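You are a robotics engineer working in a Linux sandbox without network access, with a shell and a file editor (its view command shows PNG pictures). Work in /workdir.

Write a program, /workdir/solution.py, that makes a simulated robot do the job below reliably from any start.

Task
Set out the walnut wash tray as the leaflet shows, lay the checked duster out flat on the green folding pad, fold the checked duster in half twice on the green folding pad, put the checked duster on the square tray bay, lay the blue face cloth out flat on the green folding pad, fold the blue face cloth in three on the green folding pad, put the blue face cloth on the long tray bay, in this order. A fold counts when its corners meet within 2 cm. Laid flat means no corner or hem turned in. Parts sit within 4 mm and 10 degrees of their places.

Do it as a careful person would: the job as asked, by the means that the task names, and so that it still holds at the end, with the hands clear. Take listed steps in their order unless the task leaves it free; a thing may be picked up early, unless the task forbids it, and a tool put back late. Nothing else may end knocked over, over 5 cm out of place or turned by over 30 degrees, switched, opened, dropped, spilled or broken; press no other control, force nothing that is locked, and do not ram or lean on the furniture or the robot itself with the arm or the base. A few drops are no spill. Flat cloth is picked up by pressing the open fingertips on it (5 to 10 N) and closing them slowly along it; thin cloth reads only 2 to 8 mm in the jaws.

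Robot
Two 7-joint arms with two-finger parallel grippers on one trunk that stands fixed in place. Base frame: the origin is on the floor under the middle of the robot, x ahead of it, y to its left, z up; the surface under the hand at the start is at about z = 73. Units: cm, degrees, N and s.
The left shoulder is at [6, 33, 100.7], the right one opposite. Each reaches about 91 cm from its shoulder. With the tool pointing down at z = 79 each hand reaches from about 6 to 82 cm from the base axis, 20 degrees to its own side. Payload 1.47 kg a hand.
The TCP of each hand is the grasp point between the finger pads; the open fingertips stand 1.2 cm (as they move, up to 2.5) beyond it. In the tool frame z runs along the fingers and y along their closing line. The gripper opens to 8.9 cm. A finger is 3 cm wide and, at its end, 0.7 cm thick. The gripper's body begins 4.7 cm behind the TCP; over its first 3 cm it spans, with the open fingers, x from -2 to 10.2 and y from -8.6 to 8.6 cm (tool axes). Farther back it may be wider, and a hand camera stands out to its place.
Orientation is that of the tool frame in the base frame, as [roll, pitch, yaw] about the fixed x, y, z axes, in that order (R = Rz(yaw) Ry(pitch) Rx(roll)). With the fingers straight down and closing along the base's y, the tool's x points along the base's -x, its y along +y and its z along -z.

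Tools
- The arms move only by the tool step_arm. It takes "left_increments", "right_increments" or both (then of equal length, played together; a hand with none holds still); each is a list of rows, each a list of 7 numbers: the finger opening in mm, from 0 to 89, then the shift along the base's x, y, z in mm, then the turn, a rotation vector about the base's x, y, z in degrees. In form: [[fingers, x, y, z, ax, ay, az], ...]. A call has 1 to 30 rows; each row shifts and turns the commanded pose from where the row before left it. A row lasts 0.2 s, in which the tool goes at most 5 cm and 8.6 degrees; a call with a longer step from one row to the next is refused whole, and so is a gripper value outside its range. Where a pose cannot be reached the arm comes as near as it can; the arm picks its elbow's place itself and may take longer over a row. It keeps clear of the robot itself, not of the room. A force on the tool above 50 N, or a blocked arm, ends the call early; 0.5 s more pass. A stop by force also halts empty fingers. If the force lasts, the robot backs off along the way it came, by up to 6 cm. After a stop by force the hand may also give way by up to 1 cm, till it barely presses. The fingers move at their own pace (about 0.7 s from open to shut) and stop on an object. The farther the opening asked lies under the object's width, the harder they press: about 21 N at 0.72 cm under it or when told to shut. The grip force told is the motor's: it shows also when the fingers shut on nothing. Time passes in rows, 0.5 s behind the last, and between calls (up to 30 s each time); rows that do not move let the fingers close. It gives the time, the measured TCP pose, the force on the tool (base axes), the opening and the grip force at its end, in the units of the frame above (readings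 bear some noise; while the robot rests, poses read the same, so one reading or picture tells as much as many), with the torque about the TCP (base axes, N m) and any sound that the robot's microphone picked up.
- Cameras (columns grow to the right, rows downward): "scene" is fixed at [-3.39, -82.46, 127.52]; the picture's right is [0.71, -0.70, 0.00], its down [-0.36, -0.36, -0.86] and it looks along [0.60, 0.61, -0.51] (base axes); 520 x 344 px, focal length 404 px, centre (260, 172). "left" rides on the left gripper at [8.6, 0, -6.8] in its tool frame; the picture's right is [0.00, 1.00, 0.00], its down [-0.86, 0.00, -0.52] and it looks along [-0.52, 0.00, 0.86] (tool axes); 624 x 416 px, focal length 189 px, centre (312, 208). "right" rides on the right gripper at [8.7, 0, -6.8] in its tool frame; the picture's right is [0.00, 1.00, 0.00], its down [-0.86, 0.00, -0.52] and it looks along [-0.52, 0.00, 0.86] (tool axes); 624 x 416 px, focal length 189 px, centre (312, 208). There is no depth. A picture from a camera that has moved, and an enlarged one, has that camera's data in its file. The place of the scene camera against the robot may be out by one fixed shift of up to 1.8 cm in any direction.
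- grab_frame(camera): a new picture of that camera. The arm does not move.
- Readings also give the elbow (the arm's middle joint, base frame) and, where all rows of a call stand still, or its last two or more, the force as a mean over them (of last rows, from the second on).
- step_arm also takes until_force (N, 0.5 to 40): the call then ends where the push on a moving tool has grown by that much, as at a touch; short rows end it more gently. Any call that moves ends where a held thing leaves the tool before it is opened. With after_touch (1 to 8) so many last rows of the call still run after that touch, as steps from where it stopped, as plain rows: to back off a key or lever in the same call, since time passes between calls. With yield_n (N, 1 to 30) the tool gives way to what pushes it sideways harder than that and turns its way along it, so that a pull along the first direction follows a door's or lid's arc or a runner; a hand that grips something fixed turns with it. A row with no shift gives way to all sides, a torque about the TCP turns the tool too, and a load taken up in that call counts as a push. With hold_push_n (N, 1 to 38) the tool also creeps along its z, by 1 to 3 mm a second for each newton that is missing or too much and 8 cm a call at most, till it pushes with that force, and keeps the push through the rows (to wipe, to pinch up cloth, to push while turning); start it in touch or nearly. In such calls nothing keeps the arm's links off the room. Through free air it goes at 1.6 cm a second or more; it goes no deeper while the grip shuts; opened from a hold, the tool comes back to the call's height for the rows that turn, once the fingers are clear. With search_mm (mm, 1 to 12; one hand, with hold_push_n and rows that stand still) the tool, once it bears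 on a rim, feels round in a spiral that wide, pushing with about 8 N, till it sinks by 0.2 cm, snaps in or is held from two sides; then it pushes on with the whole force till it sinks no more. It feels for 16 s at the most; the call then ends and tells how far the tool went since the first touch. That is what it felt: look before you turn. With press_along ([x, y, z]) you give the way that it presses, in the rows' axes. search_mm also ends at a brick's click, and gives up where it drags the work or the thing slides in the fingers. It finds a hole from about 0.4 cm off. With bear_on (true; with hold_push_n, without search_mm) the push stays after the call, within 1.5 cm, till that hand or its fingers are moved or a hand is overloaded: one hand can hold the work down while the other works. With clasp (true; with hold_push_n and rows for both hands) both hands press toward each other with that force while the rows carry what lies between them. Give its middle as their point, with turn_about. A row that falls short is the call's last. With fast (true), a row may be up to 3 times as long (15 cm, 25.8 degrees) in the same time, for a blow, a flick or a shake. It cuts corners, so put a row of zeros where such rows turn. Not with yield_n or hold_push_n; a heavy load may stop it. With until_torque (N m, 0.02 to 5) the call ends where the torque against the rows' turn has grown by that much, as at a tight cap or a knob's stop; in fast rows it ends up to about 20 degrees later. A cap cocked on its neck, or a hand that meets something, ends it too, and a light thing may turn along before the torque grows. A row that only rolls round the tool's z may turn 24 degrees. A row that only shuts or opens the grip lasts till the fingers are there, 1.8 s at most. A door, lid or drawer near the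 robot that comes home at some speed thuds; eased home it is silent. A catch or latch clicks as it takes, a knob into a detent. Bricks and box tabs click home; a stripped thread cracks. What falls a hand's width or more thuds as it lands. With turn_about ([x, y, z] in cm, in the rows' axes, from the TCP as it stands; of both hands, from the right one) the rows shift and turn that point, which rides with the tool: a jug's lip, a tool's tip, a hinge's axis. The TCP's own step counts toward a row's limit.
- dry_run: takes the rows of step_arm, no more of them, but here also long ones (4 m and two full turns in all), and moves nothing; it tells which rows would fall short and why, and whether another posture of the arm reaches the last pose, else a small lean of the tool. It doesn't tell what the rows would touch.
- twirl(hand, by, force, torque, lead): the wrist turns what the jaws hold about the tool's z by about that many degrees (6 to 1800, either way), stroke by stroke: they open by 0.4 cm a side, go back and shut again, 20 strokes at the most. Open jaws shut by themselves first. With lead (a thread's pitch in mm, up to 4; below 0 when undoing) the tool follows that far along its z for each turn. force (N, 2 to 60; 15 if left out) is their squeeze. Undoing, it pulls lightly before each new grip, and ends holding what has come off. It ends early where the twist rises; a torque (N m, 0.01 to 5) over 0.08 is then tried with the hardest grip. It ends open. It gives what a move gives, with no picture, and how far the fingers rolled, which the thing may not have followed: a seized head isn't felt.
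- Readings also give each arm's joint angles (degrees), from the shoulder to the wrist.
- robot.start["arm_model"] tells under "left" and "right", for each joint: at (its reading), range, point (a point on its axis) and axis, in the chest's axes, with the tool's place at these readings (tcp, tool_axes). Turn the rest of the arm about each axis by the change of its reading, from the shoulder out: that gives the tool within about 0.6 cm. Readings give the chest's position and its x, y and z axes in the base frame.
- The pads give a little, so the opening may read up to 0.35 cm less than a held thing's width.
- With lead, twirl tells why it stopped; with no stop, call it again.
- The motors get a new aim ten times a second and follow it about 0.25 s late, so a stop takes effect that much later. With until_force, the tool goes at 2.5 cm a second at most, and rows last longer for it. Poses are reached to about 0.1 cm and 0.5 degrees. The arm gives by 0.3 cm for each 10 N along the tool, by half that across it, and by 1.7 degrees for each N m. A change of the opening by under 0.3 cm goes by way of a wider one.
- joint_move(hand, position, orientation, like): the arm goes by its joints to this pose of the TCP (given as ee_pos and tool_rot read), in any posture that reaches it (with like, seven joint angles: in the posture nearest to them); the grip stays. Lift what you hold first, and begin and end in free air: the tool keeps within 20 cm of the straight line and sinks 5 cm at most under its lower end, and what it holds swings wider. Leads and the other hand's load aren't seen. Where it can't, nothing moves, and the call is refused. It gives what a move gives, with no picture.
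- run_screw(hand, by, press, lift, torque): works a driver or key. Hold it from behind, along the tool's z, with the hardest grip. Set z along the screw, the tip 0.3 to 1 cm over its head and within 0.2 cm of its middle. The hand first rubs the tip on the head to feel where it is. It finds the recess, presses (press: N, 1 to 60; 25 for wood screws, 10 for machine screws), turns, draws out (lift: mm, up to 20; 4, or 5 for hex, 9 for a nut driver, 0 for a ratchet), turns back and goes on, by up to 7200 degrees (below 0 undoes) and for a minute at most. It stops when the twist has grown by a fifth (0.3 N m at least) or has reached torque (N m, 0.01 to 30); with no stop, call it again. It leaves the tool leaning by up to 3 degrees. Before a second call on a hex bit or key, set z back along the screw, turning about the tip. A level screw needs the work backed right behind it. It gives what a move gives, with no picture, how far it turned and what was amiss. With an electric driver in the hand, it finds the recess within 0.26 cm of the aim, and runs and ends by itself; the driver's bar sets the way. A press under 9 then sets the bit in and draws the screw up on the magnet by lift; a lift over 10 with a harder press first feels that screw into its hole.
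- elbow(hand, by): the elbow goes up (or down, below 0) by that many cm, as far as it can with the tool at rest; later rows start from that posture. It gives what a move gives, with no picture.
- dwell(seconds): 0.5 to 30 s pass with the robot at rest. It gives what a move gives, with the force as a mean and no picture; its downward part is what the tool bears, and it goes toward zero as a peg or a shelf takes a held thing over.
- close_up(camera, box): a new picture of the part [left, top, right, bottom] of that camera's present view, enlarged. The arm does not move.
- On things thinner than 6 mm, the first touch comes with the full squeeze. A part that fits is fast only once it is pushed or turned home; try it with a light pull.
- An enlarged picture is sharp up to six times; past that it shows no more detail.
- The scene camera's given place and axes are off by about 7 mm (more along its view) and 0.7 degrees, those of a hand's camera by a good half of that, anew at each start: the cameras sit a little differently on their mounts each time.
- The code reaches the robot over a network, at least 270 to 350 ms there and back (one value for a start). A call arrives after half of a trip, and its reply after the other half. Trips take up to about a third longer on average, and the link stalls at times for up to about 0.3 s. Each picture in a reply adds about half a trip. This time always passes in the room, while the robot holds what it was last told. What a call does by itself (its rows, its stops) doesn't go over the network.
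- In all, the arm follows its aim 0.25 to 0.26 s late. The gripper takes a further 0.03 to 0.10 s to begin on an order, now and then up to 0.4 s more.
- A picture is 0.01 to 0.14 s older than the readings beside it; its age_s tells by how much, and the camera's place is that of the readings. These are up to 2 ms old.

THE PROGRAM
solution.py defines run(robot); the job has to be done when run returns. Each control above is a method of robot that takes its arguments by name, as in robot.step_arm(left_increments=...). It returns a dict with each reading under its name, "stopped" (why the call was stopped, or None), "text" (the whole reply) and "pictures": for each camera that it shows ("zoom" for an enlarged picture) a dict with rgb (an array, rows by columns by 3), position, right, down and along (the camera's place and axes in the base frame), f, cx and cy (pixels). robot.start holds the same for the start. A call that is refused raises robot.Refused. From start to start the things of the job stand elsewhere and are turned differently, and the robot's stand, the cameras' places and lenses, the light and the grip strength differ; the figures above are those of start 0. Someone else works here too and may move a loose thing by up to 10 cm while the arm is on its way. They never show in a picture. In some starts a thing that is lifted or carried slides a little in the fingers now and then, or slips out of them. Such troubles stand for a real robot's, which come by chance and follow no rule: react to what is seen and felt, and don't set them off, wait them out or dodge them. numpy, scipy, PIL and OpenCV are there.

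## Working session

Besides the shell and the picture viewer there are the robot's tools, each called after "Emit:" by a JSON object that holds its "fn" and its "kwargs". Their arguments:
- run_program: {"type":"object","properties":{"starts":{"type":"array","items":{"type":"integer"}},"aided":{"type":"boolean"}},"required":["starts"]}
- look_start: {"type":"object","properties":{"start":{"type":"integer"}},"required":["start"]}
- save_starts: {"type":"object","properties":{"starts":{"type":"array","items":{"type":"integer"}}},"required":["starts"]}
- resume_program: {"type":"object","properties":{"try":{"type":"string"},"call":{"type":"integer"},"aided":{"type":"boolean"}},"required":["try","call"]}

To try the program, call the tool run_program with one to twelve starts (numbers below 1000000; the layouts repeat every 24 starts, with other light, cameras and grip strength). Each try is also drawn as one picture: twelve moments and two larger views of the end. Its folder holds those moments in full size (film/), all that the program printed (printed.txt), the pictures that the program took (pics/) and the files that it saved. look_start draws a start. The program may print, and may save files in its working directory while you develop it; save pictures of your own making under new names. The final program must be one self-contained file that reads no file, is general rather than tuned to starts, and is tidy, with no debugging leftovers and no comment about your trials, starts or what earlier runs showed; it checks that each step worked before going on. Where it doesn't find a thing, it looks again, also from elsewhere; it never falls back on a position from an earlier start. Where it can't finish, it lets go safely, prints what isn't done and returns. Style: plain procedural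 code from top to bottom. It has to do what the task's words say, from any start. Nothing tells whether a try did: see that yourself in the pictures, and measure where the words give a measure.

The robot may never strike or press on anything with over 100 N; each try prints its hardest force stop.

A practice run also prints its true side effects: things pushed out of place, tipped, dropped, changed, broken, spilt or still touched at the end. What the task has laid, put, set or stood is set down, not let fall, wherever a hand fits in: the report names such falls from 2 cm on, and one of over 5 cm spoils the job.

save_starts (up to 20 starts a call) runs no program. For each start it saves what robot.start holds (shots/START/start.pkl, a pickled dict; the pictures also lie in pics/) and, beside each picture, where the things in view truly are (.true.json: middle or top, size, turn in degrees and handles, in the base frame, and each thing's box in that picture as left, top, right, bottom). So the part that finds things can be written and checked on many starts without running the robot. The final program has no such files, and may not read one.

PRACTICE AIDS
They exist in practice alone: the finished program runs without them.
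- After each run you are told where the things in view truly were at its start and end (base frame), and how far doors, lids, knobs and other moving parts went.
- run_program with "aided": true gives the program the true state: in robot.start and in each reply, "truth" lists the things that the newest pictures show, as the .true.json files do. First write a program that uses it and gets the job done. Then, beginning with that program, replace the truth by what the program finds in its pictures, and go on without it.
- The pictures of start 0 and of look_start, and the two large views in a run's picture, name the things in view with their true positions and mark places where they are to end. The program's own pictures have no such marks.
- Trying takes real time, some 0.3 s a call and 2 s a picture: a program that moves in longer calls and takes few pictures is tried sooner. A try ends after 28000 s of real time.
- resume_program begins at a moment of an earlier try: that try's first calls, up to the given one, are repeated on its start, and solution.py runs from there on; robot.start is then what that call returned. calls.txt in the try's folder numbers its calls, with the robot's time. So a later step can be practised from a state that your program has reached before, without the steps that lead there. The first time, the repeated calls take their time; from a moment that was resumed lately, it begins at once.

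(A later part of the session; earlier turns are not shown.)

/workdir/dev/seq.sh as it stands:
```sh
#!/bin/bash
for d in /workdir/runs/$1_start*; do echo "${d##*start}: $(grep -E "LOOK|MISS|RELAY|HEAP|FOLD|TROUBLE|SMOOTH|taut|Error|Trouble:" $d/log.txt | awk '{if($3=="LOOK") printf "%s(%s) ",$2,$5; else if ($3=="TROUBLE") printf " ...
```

Emit:
{"fn": "run_program", "kwargs": {"starts": [0,4,10,6,12,16,9,2,3,7,15,5], "aided": true}}

```text
start 0: the program ran to its end; ended at 427 s after 162 calls; force stops 0; side effects: none; picture: runs/018_start0/film.png
truly, at the start (base frame, cm): white soap dish middle [74.2, -0.9, 74.2], turned -75.0 degrees; lilac guest soap middle [70.5, 12.4, 74.2], turned 88.0 degrees; teal tooth mug middle [73.8, -13.5, 77.2], turned -121.0 degrees; green shampoo bottle middle [72.5, -29.0, 76.6], turned -93.0 degrees; orange shower gel bottle middle [74.1, -38.0, 76.6], turned 12.0 degrees; pink lotion bottle middle [71.8, -22.5, 76.6], turned 65.0 degrees; checked duster middle [43.1, 19.0, 74.8]; green folding pad top [50.5, -11.5, 73.3], turned 90.0 degrees; square tray bay top [44.3, -41.2, 73.6], turned 90.0 degrees; blue face cloth middle [63.1, 24.0, 75.3]; long tray bay top [50.5, -56.6, 73.6], turned 90.0 degrees; walnut wash tray middle [50.5, -47.5, 73.9], turned -90.0 degrees
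truly, at the end (base frame, cm): lilac guest soap middle [70.5, 12.4, 74.2], turned 88.0 degrees; teal tooth mug middle [73.8, -13.5, 77.2], turned -121.0 degrees; green shampoo bottle middle [73.0, -29.4, 76.6], turned -97.0 degrees; orange shower gel bottle middle [74.1, -38.0, 76.6], turned 12.0 degrees; pink lotion bottle middle [71.8, -22.5, 76.6], turned 65.0 degrees; checked duster middle [44.5, -41.4, 74.1]; green folding pad top [50.5, -11.5, 73.3], turned 90.0 degrees; square tray bay top [44.3, -41.2, 73.6], turned 90.0 degrees; blue face cloth middle [63.1, 24.0, 75.3]; long tray bay top [50.5, -56.6, 73.6], turned 90.0 degrees; walnut wash tray middle [50.5, -47.5, 73.9], turned -90.0 degrees

start 4: the program ran to its end; ended at 536 s after 196 calls; force stops 0; side effects: none; picture: runs/018_start4/film.png
truly, at the start (base frame, cm): white soap dish middle [68.6, 9.7, 74.2], turned 95.0 degrees; lilac guest soap middle [70.3, -6.7, 74.2], turned 148.0 degrees; teal tooth mug middle [71.3, -29.8, 77.2], turned 175.0 degrees; green shampoo bottle middle [67.8, -20.2, 76.6], turned -129.0 degrees; orange shower gel bottle middle [67.0, -39.1, 76.6], turned -18.0 degrees; pink lotion bottle middle [73.1, 1.2, 76.6], turned 86.0 degrees; checked duster middle [40.0, 30.1, 75.2]; green folding pad top [45.5, -1.5, 73.3], turned 90.0 degrees; square tray bay top [39.3, -31.2, 73.6], turned 90.0 degrees; blue face cloth middle [65.7, 31.2, 74.9]; long tray bay top [45.5, -46.6, 73.6], turned 90.0 degrees; walnut wash tray middle [45.5, -37.5, 73.9], turned -90.0 degrees
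truly, at the end (base frame, cm): white soap dish middle [68.6, 9.7, 74.2], turned 95.0 degrees; lilac guest soap middle [70.3, -6.7, 74.2], turned 148.0 degrees; teal tooth mug middle [71.3, -29.8, 77.2], turned 175.0 degrees; green shampoo bottle middle [67.8, -20.2, 76.6], turned -129.0 degrees; orange shower gel bottle middle [67.0, -39.1, 76.6], turned -18.0 degrees; pink lotion bottle middle [73.1, 1.2, 76.6], turned 86.0 degrees; checked duster middle [41.0, -32.6, 74.3]; green folding pad top [45.5, -1.5, 73.3], turned 90.0 degrees; square tray bay top [39.3, -31.2, 73.6], turned 90.0 degrees; blue face cloth middle [65.7, 31.2, 74.9]; long tray bay top [45.5, -46.6, 73.6], turned 90.0 degrees; walnut wash tray middle [45.5, -37.5, 73.9], turned -90.0 degrees

start 10: the program ran to its end; ended at 525 s after 210 calls; force stops 0; side effects: none; picture: runs/018_start10/film.png
truly, at the start (base frame, cm): white soap dish middle [69.2, 15.5, 74.2], turned -91.0 degrees; lilac guest soap middle [68.0, 28.4, 74.2], turned -153.0 degrees; teal tooth mug middle [68.7, 5.6, 77.2], turned -169.0 degrees; green shampoo bottle middle [65.4, -18.7, 76.6], turned -118.0 degrees; orange shower gel bottle middle [67.2, -8.0, 76.6], turned 25.0 degrees; pink lotion bottle middle [71.5, -22.2, 76.6], turned 118.0 degrees; checked duster middle [33.9, 35.1, 75.4]; green folding pad top [45.5, 8.5, 73.3], turned 90.0 degrees; square tray bay top [39.3, -21.2, 73.6], turned 90.0 degrees; blue face cloth middle [57.3, 44.7, 75.0]; long tray bay top [45.5, -36.6, 73.6], turned 90.0 degrees; walnut wash tray middle [45.5, -27.5, 73.9], turned -90.0 degrees; wash tray leaflet middle [85.9, 3.7, 86.3], turned -88.0 degrees
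truly, at the end (base frame, cm): white soap dish middle [69.2, 15.5, 74.2], turned -91.0 degrees; lilac guest soap middle [68.0, 28.4, 74.2], turned -153.0 degrees; teal tooth mug middle [68.7, 5.6, 77.2], turned -169.0 degrees; green shampoo bottle middle [65.4, -18.7, 76.6], turned -118.0 degrees; orange shower gel bottle middle [67.2, -8.0, 76.6], turned 25.0 degrees; pink lotion bottle middle [71.5, -22.2, 76.6], turned 118.0 degrees; checked duster middle [46.0, 8.3, 73.9]; green folding pad top [45.5, 8.5, 73.3], turned 90.0 degrees; square tray bay top [39.3, -21.2, 73.6], turned 90.0 degrees; blue face cloth middle [57.3, 44.7, 75.0]; long tray bay top [45.5, -36.6, 73.6], turned 90.0 degrees; walnut wash tray middle [45.5, -27.5, 73.9], turned -90.0 degrees

start 6: the program ran to its end; ended at 286 s after 107 calls; force stops 1, the hardest at 68 N; side effects: wash duster is still touched; picture: runs/018_start6/film.png
truly, at the start (base frame, cm): white soap dish middle [64.3, -10.0, 74.2], turned 43.0 degrees; lilac guest soap middle [64.3, 14.9, 74.2], turned 59.0 degrees; teal tooth mug middle [70.3, -34.8, 77.2], turned 148.0 degrees; green shampoo bottle middle [59.6, -46.0, 76.6], turned 169.0 degrees; orange shower gel bottle middle [62.0, -34.5, 76.6], turned -148.0 degrees; pink lotion bottle middle [63.5, -25.3, 76.6], turned -48.0 degrees; checked duster middle [28.4, 24.2, 75.0]; green folding pad top [40.5, -6.5, 73.3], turned 90.0 degrees; square tray bay top [34.3, -36.2, 73.6], turned 90.0 degrees; blue face cloth middle [51.2, 27.5, 75.4]; long tray bay top [40.5, -51.6, 73.6], turned 90.0 degrees; walnut wash tray middle [40.5, -42.5, 73.9], turned -90.0 degrees
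truly, at the end (base frame, cm): white soap dish middle [64.3, -10.0, 74.2], turned 43.0 degrees; lilac guest soap middle [64.3, 14.9, 74.2], turned 59.0 degrees; teal tooth mug middle [70.3, -34.8, 77.2], turned 148.0 degrees; green shampoo bottle middle [59.6, -46.0, 76.6], turned 169.0 degrees; orange shower gel bottle middle [62.0, -34.5, 76.6], turned -149.0 degrees; pink lotion bottle middle [63.5, -25.4, 76.6], turned -48.0 degrees; checked duster middle [35.4, -0.6, 79.0]; green folding pad top [40.5, -6.5, 73.3], turned 90.0 degrees; square tray bay top [34.3, -36.2, 73.6], turned 90.0 degrees; blue face cloth middle [51.2, 27.5, 75.4]; long tray bay top [40.5, -51.6, 73.6], turned 90.0 degrees; walnut wash tray middle [40.5, -42.5, 73.9], turned -90.0 degrees; wash tray leaflet middle [82.4, -7.6, 86.3], turned -89.0 degrees

start 12: the program ran to its end; ended at 481 s after 175 calls; force stops 0; side effects: none; picture: runs/018_start12/film.png
truly, at the start (base frame, cm): white soap dish middle [76.2, 3.2, 74.2], turned -67.0 degrees; lilac guest soap middle [76.2, 17.0, 74.2], turned 43.0 degrees; teal tooth mug middle [77.1, -10.6, 77.2], turned 40.0 degrees; green shampoo bottle middle [73.1, -41.7, 76.6], turned 14.0 degrees; orange shower gel bottle middle [75.4, -25.6, 76.6], turned -162.0 degrees; pink lotion bottle middle [70.1, -5.6, 76.6], turned 92.0 degrees; checked duster middle [36.3, 26.4, 74.4]; green folding pad top [50.5, -1.5, 73.3], turned 90.0 degrees; square tray bay top [44.3, -31.2, 73.6], turned 90.0 degrees; blue face cloth middle [60.4, 28.7, 75.2]; long tray bay top [50.5, -46.6, 73.6], turned 90.0 degrees; walnut wash tray middle [50.5, -37.5, 73.9], turned -90.0 degrees; wash tray leaflet middle [92.9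, -5.0, 86.3], turned -90.0 degrees
truly, at the end (base frame, cm): white soap dish middle [76.2, 3.2, 74.2], turned -67.0 degrees; lilac guest soap middle [76.2, 17.0, 74.2], turned 43.0 degrees; teal tooth mug middle [77.1, -10.6, 77.2], turned 40.0 degrees; green shampoo bottle middle [73.1, -41.7, 76.6], turned 14.0 degrees; orange shower gel bottle middle [75.4, -25.6, 76.6], turned -162.0 degrees; pink lotion bottle middle [70.1, -5.6, 76.6], turned 92.0 degrees; checked duster middle [43.9, -31.7, 74.3]; green folding pad top [50.5, -1.5, 73.3], turned 90.0 degrees; square tray bay top [44.5, -31.5, 73.6], turned 89.0 degrees; blue face cloth middle [60.4, 28.7, 75.2]; long tray bay top [50.4, -47.0, 73.6], turned 89.0 degrees; walnut wash tray middle [50.6, -37.9, 73.9], turned -91.0 degrees

start 16: the program ran to its end; ended at 579 s after 210 calls; force stops 2, the hardest at 54 N; side effects: none; picture: runs/018_start16/film.png
truly, at the start (base frame, cm): white soap dish middle [68.4, 10.1, 74.2], turned 90.0 degrees; lilac guest soap middle [60.2, 11.5, 74.2], turned -99.0 degrees; teal tooth mug middle [61.2, -1.8, 77.2], turned 90.0 degrees; green shampoo bottle middle [63.3, 22.8, 76.6], turned 120.0 degrees; orange shower gel bottle middle [68.1, -3.9, 76.6], turned -165.0 degrees; pink lotion bottle middle [61.7, -23.9, 76.6], turned -76.0 degrees; checked duster middle [37.4, 40.0, 74.7]; green folding pad top [40.5, 8.5, 73.3], turned 90.0 degrees; square tray bay top [34.3, -21.2, 73.6], turned 90.0 degrees; blue face cloth middle [53.7, 42.4, 74.8]; long tray bay top [40.5, -36.6, 73.6], turned 90.0 degrees; walnut wash tray middle [40.5, -27.5, 73.9], turned -90.0 degrees; wash tray leaflet middle [82.9, 5.0, 86.3],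 turned -90.0 degrees
truly, at the end (base frame, cm): white soap dish middle [68.4, 10.1, 74.2], turned 90.0 degrees; lilac guest soap middle [60.2, 11.5, 74.2], turned -99.0 degrees; teal tooth mug middle [63.8, -1.1, 77.2], turned 101.0 degrees; green shampoo bottle middle [63.3, 22.8, 76.6], turned 120.0 degrees; orange shower gel bottle middle [68.1, -3.9, 76.6], turned -165.0 degrees; pink lotion bottle middle [61.7, -23.9, 76.6], turned -76.0 degrees; checked duster middle [35.5, -22.5, 74.7]; green folding pad top [40.5, 8.5, 73.3], turned 90.0 degrees; square tray bay top [34.3, -21.2, 73.6], turned 90.0 degrees; blue face cloth middle [53.7, 42.4, 74.8]; long tray bay top [40.5, -36.6, 73.6], turned 90.0 degrees; walnut wash tray middle [40.5, -27.5, 73.9], turned -90.0 degrees

start 9: the program ran to its end; ended at 534 s after 193 calls; force stops 0; side effects: none; picture: runs/018_start9/film.png
truly, at the start (base frame, cm): white soap dish middle [64.0, -3.2, 74.2], turned -88.0 degrees; lilac guest soap middle [65.4, 14.7, 74.2], turned -119.0 degrees; teal tooth mug middle [64.0, -14.0, 77.2], turned -90.0 degrees; green shampoo bottle middle [64.8, -28.9, 76.6], turned 1.0 degrees; orange shower gel bottle middle [60.8, -21.3, 76.6], turned -75.0 degrees; pink lotion bottle middle [65.4, -41.3, 76.6], turned 48.0 degrees; checked duster middle [34.4, 17.6, 74.7]; green folding pad top [40.5, -6.5, 73.3], turned 90.0 degrees; square tray bay top [34.3, -36.2, 73.6], turned 90.0 degrees; blue face cloth middle [53.5, 23.2, 75.2]; long tray bay top [40.5, -51.6, 73.6], turned 90.0 degrees; walnut wash tray middle [40.5, -42.5, 73.9], turned -90.0 degrees; wash tray leaflet middle [82.4, -9.2, 86.3], turned -93.0 degrees
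truly, at the end (base frame, cm): white soap dish middle [64.0, -3.2, 74.2], turned -88.0 degrees; lilac guest soap middle [65.4, 14.7, 74.2], turned -119.0 degrees; teal tooth mug middle [64.0, -14.0, 77.2], turned -90.0 degrees; green shampoo bottle middle [64.8, -28.9, 76.6], turned 1.0 degrees; orange shower gel bottle middle [63.7, -23.0, 74.5], turned -120.0 degrees; pink lotion bottle middle [65.4, -41.3, 76.6], turned 48.0 degrees; checked duster middle [36.3, -36.9, 74.4]; green folding pad top [40.5, -6.5, 73.3], turned 90.0 degrees; square tray bay top [34.3, -36.2, 73.6], turned 90.0 degrees; blue face cloth middle [53.5, 23.2, 75.2]; long tray bay top [40.5, -51.6, 73.6], turned 90.0 degrees; walnut wash tray middle [40.5, -42.5, 73.9], turned -90.0 degrees

start 2: the program ran to its end; ended at 427 s after 168 calls; force stops 0; side effects: none; picture: runs/018_start2/film.png
truly, at the start (base frame, cm): white soap dish middle [68.3, 12.1, 74.2], turned -98.0 degrees; lilac guest soap middle [62.5, 27.7, 74.2], turned 56.0 degrees; teal tooth mug middle [66.5, -12.3, 77.2], turned -39.0 degrees; green shampoo bottle middle [65.5, -20.2, 76.6], turned -61.0 degrees; orange shower gel bottle middle [61.4, -5.0, 76.6], turned 177.0 degrees; pink lotion bottle middle [65.6, 3.7, 76.6], turned 81.0 degrees; checked duster middle [27.2, 39.6, 75.0]; green folding pad top [40.5, 8.5, 73.3], turned 90.0 degrees; square tray bay top [34.3, -21.2, 73.6], turned 90.0 degrees; blue face cloth middle [45.9, 36.1, 74.8]; long tray bay top [40.5, -36.6, 73.6], turned 90.0 degrees; walnut wash tray middle [40.5, -27.5, 73.9], turned -90.0 degrees
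truly, at the end (base frame, cm): white soap dish middle [68.3, 12.1, 74.2], turned -98.0 degrees; lilac guest soap middle [62.5, 27.7, 74.2], turned 56.0 degrees; teal tooth mug middle [66.5, -12.3, 77.2], turned -39.0 degrees; green shampoo bottle middle [65.5, -20.2, 76.6], turned -61.0 degrees; orange shower gel bottle middle [61.4, -5.0, 76.6], turned 177.0 degrees; pink lotion bottle middle [65.6, 3.7, 76.6], turned 81.0 degrees; checked duster middle [43.3, 8.5, 74.1]; green folding pad top [40.5, 8.5, 73.3], turned 90.0 degrees; square tray bay top [34.3, -21.2, 73.6], turned 90.0 degrees; blue face cloth middle [45.9, 36.1, 74.8]; long tray bay top [40.5, -36.6, 73.6], turned 90.0 degrees; walnut wash tray middle [40.5, -27.5, 73.9], turned -90.0 degrees

start 3: the program ran to its end; ended at 456 s after 171 calls; force stops 0; side effects: none; picture: runs/018_start3/film.png
truly, at the start (base frame, cm): white soap dish middle [71.1, -2.7, 74.2], turned -87.0 degrees; lilac guest soap middle [70.3, 11.3, 74.2], turned 56.0 degrees; teal tooth mug middle [68.9, -14.0, 77.2], turned -161.0 degrees; green shampoo bottle middle [69.6, -42.3, 76.6], turned -92.0 degrees; orange shower gel bottle middle [70.7, -26.9, 76.6], turned 104.0 degrees; pink lotion bottle middle [75.4, -37.0, 76.6], turned -172.0 degrees; checked duster middle [35.9, 15.7, 75.4]; green folding pad top [45.5, -6.5, 73.3], turned 90.0 degrees; square tray bay top [39.3, -36.2, 73.6], turned 90.0 degrees; blue face cloth middle [58.1, 25.9, 75.0]; long tray bay top [45.5, -51.6, 73.6], turned 90.0 degrees; walnut wash tray middle [45.5, -42.5, 73.9], turned -90.0 degrees
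truly, at the end (base frame, cm): white soap dish middle [71.1, -2.7, 74.2], turned -87.0 degrees; lilac guest soap middle [70.3, 11.3, 74.2], turned 56.0 degrees; teal tooth mug middle [68.9, -14.0, 77.2], turned -161.0 degrees; green shampoo bottle middle [69.6, -42.3, 76.6], turned -92.0 degrees; orange shower gel bottle middle [70.7, -26.9, 76.6], turned 104.0 degrees; pink lotion bottle middle [75.4, -37.0, 76.6], turned -172.0 degrees; checked duster middle [35.5, 16.0, 75.0]; green folding pad top [45.5, -6.5, 73.3], turned 90.0 degrees; square tray bay top [39.3, -36.2, 73.6], turned 90.0 degrees; blue face cloth middle [49.6, -10.6, 73.9]; long tray bay top [45.5, -51.6, 73.6], turned 90.0 degrees; walnut wash tray middle [45.5, -42.5, 73.9], turned -90.0 degrees

start 7: the program ran to its end; ended at 454 s after 178 calls; force stops 0; side effects: none; picture: runs/018_start7/film.png
truly, at the start (base frame, cm): white soap dish middle [70.5, 9.1, 74.2], turned 20.0 degrees; lilac guest soap middle [72.4, 22.7, 74.2], turned -38.0 degrees; teal tooth mug middle [72.5, -7.2, 77.2], turned -80.0 degrees; green shampoo bottle middle [67.2, -22.6, 76.6], turned -173.0 degrees; orange shower gel bottle middle [70.0, -39.1, 76.6], turned -28.0 degrees; pink lotion bottle middle [66.6, -16.7, 76.6], turned 102.0 degrees; checked duster middle [37.4, 34.1, 74.8]; green folding pad top [45.5, 3.5, 73.3], turned 90.0 degrees; square tray bay top [39.3, -26.2, 73.6], turned 90.0 degrees; blue face cloth middle [57.0, 33.1, 75.1]; long tray bay top [45.5, -41.6, 73.6], turned 90.0 degrees; walnut wash tray middle [45.5, -32.5, 73.9], turned -90.0 degrees
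truly, at the end (base frame, cm): white soap dish middle [70.5, 9.1, 74.2], turned 20.0 degrees; lilac guest soap middle [72.4, 22.7, 74.2], turned -38.0 degrees; teal tooth mug middle [72.5, -7.2, 77.2], turned -80.0 degrees; green shampoo bottle middle [67.2, -22.6, 76.6], turned -173.0 degrees; orange shower gel bottle middle [70.0, -39.1, 76.6], turned -28.0 degrees; pink lotion bottle middle [66.6, -16.7, 76.6], turned 102.0 degrees; checked duster middle [37.4, 34.1, 74.8]; green folding pad top [45.5, 3.5, 73.3], turned 90.0 degrees; square tray bay top [39.3, -26.2, 73.6], turned 90.0 degrees; blue face cloth middle [46.4, 3.3, 73.9]; long tray bay top [45.5, -41.6, 73.6], turned 90.0 degrees; walnut wash tray middle [45.5, -32.5, 73.9], turned -90.0 degrees

start 15: the program ran to its end; ended at 445 s after 158 calls; force stops 0; side effects: none; picture: runs/018_start15/film.png
truly, at the start (base frame, cm): white soap dish middle [74.0, 14.0, 74.2], turned -99.0 degrees; lilac guest soap middle [74.9, 30.2, 74.2], turned -43.0 degrees; teal tooth mug middle [72.7, 2.6, 77.2], turned -93.0 degrees; green shampoo bottle middle [70.3, -13.8, 76.6], turned -130.0 degrees; orange shower gel bottle middle [69.8, -5.9, 76.6], turned -35.0 degrees; pink lotion bottle middle [77.5, -11.1, 76.6], turned 18.0 degrees; checked duster middle [34.3, 34.3, 72.8]; green folding pad top [50.5, 8.5, 73.3], turned 90.0 degrees; square tray bay top [44.3, -21.2, 73.6], turned 90.0 degrees; blue face cloth middle [59.0, 43.8, 75.1]; long tray bay top [50.5, -36.6, 73.6], turned 90.0 degrees; walnut wash tray middle [50.5, -27.5, 73.9], turned -90.0 degrees
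truly, at the end (base frame, cm): white soap dish middle [74.0, 14.0, 74.2], turned -99.0 degrees; lilac guest soap middle [74.9, 30.2, 74.2], turned -43.0 degrees; teal tooth mug middle [72.7, 2.6, 77.2], turned -93.0 degrees; green shampoo bottle middle [70.3, -13.8, 76.6], turned -130.0 degrees; orange shower gel bottle middle [71.2, -7.1, 76.6], turned -28.0 degrees; pink lotion bottle middle [77.5, -11.1, 76.6], turned 18.0 degrees; checked duster middle [34.3, 34.3, 72.8]; green folding pad top [50.5, 8.5, 73.3], turned 90.0 degrees; square tray bay top [44.3, -21.2, 73.6], turned 90.0 degrees; blue face cloth middle [50.6, -36.4, 74.4]; long tray bay top [50.5, -36.6, 73.6], turned 90.0 degrees; walnut wash tray middle [50.5, -27.5, 73.9], turned -90.0 degrees

start 5: the program ran to its end; ended at 443 s after 169 calls; force stops 0; side effects: none; picture: runs/018_start5/film.png
truly, at the start (base frame, cm): white soap dish middle [63.7, -1.0, 74.2], turned -78.0 degrees; lilac guest soap middle [64.8, 14.9, 74.2], turned -172.0 degrees; teal tooth mug middle [64.5, -15.6, 77.2], turned -166.0 degrees; green shampoo bottle middle [67.9, -23.6, 76.6], turned 143.0 degrees; orange shower gel bottle middle [59.9, -36.1, 76.6], turned -115.0 degrees; pink lotion bottle middle [71.8, -34.2, 76.6], turned -104.0 degrees; checked duster middle [27.2, 24.7, 74.5]; green folding pad top [40.5, -1.5, 73.3], turned 90.0 degrees; square tray bay top [34.3, -31.2, 73.6], turned 90.0 degrees; blue face cloth middle [50.0, 35.5, 74.9]; long tray bay top [40.5, -46.6, 73.6], turned 90.0 degrees; walnut wash tray middle [40.5, -37.5, 73.9], turned -90.0 degrees; wash tray leaflet middle [82.1, -2.0, 86.3], turned -88.0 degrees
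truly, at the end (base frame, cm): white soap dish middle [63.7, -1.0, 74.2], turned -78.0 degrees; lilac guest soap middle [64.8, 14.9, 74.2], turned -172.0 degrees; teal tooth mug middle [65.9, -16.7, 77.2], turned -165.0 degrees; green shampoo bottle middle [67.9, -23.6, 76.6], turned 143.0 degrees; orange shower gel bottle middle [59.9, -36.1, 76.6], turned -115.0 degrees; pink lotion bottle middle [71.8, -34.2, 76.6], turned -104.0 degrees; checked duster middle [27.2, 24.7, 74.5]; green folding pad top [40.5, -1.5, 73.3], turned 90.0 degrees; square tray bay top [34.2, -31.3, 73.6], turned 90.0 degrees; blue face cloth middle [39.4, 11.8, 74.6]; long tray bay top [40.5, -46.7, 73.6], turned 90.0 degrees; walnut wash tray middle [40.4, -37.6, 73.9], turned -90.0 degrees
```

```bash
cd /workdir; sed -i 's/(\$3=="SMOOTH"?\$4:"")/($3=="SMOOTH"?substr($4,1,1):"")/; s/else if (\$3=="\[taut\]") printf "t "; /else if ($3=="[taut]") printf ""; else if ($3=="left") printf "lb=%s ",$5; /; s/|taut|/|left behind|/' dev/seq.sh; bash dev/seq.sh 018; grep -hE "TROUBLE|early|short |Trouble" runs/018_start*/log.txt | cut -c1-200 | awk '!s[$3$4$5$6]++' | head -20; grep -c tidied runs/018_start*/log.txt
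```

```text
0: #13(189) H #21(678) Sh #22(681) Sc #23(567) R #24(592) R M #25(732) F #26(386) lb=0.08 #31(206) #34(218) #35(221) #39(213) 
10: #13(163) #14(161) H M #22(609) R M T<corner slipped  > #23(166) H T<corner was caught > #42(226) H #59(589) 
12: #13(146) #14(160) H M #22(695) Sh #23(708) Sc #24(538) R #25(754) Sh #26(760) F #27(374) lb=0.22 #31(374) lb=0.11 #35(365) lb=0.0 #39(186) #42(194) #46(184) 
15: #13(135) H #27(568) Sh #28(597) Sc #29(346) R #30(476) R #31(588) F #32(241) #37(226) 
16: #13(324) H M M #21(650) Sc T<in row 18 (right> #22(424) R M #23(750) Sc T<in row 18 (left> #24(311) H #32(706) F #33(337) lb=0.14 #37(307) lb=0.32 #41(314) lb=0.0 #45(173) #48(176) #52(195) 
2: #13(162) #14(153) H #22(689) Sc T<left hand did not> #23(170) #24(159) H #32(639) R #33(689) Sc T<right hand did not> #34(390) H #42(619) 
3: #13(141) H #21(584) Sh #22(581) Sc #23(532) R #24(612) Sh #25(619) Sc T<left hand did not> #26(172) #27(206) H #41(281) 
4: #13(151) H M #21(651) Sc #22(669) #23(669) R #24(732) Sc T<left hand did not> #25(395) H #36(686) F #37(407) lb=0.0 #42(199) #45(205) #49(198) 
5: #13(177) #14(175) H #25(424) R #26(605) Sc #27(407) #28(394) H #36(550) Sc #37(224) #38(219) 
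6: #13(180) #14(182) H #22(664) Sc #23(524) #24(537) #25(537) R #26(740) Sc T<left hand did not> !!<run_path>.Trouble: stopped in row 9 (left hand): the force on the tool passed its limit at 68 N (the readings are from after the stop); the commanded pose is now the measured one
7: #13(137) H #24(548) Sc #25(414) R #26(607) Sc #27(455) R #28(535) Sc T<left hand did not> #29(279) H #37(517) 
9: #13(193) H #21(698) Sh #22(717) Sc #23(414) R M #24(588) R M #25(670) Sh #26(654) Sc #27(693) #28(693) F #29(368) lb=0.06 #34(210) #37(217) #41(202) 
204s #22 TROUBLE a corner slipped
346s #41 TROUBLE no corner was caught
400s #32 short of the bay 0.0 [14.98, -14.03]
204s #21 TROUBLE stopped in row 18 (right hand): the force on the tool passed its limit at 50 N (the readings are from after the stop); the commanded pose is now the measured one
227s #22 early row 1 (row 1: the arm would meet the other arm; short by 1.3 cm and 0.0 degrees)
552s #50 early row 7 (row 7: joint 1 at its end (1 is at the shoulder); short by 0.1 cm and 0.0 degrees)
174s #22 short left [36.42, 15.35, 82.8, 313.36, 0.0, 0.0, 0.0] [35.02, 16.68, 82.28] [313.82, -2.72, 1.82] [-49.1, -43.8, 79.9, 148.7, 52.2, 58.7, 124.0]
174s #22 TROUBLE the left hand did not get there
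321s #33 short right [48.93, 4.03, 80.66, 137.42, -8.54, 7.85, 0.0] [50.56, 2.64, 80.88] [136.27, -7.02, 7.13] [49.2, 32.4, -16.0, 100.7, 23.5, 52.0, 64.0]
321s #33 TROUBLE the right hand did not get there
292s #25 short left [38.64, -0.8, 83.05, 138.9, 8.74, -7.63, 0.0] [37.33, 0.56, 82.31] [138.42, 5.96, -4.89] [31.3, 6.1, 14.7, 138.9, -5.3, 27.6, 8.8]
291s #24 short left [51.75, 4.63, 83.05, 220.79, -8.78, -7.58, 0.0] [52.99, 6.71, 83.45] [222.72, -6.04, -5.99] [14.6, 24.5, 13.1, 107.9, 3.5, 51.0, 67.2]
282s #26 short left [25.75, 6.26, 81.07, 135.8, 6.01, -4.82, 0.0] [24.15, 7.69, 79.51] [134.93, 3.81, -2.69] [38.5, -12.4, 18.5, 164.7, 5.6, 22.9, 6.6]
    raise Trouble(stopped)
<run_path>.Trouble: stopped in row 9 (left hand): the force on the tool passed its limit at 68 N (the readings are from after the stop); the commanded pose is now the measured one
357s #28 short left [51.69, 9.13, 83.05, 226.04, -8.05, -8.35, 0.0] [52.94, 10.8, 83.45] [227.85, -5.87, -7.37] [16.6, 20.8, 6.0, 112.8, 9.1, 49.5, 64.0]
runs/018_start0/log.txt:2
runs/018_start10/log.txt:2
runs/018_start12/log.txt:2
runs/018_start15/log.txt:1
runs/018_start16/log.txt:3
runs/018_start2/log.txt:1
runs/018_start3/log.txt:1
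runs/018_start4/log.txt:2
runs/018_start5/log.txt:2
runs/018_start6/log.txt:2
runs/018_start7/log.txt:1
runs/018_start9/log.txt:2
```

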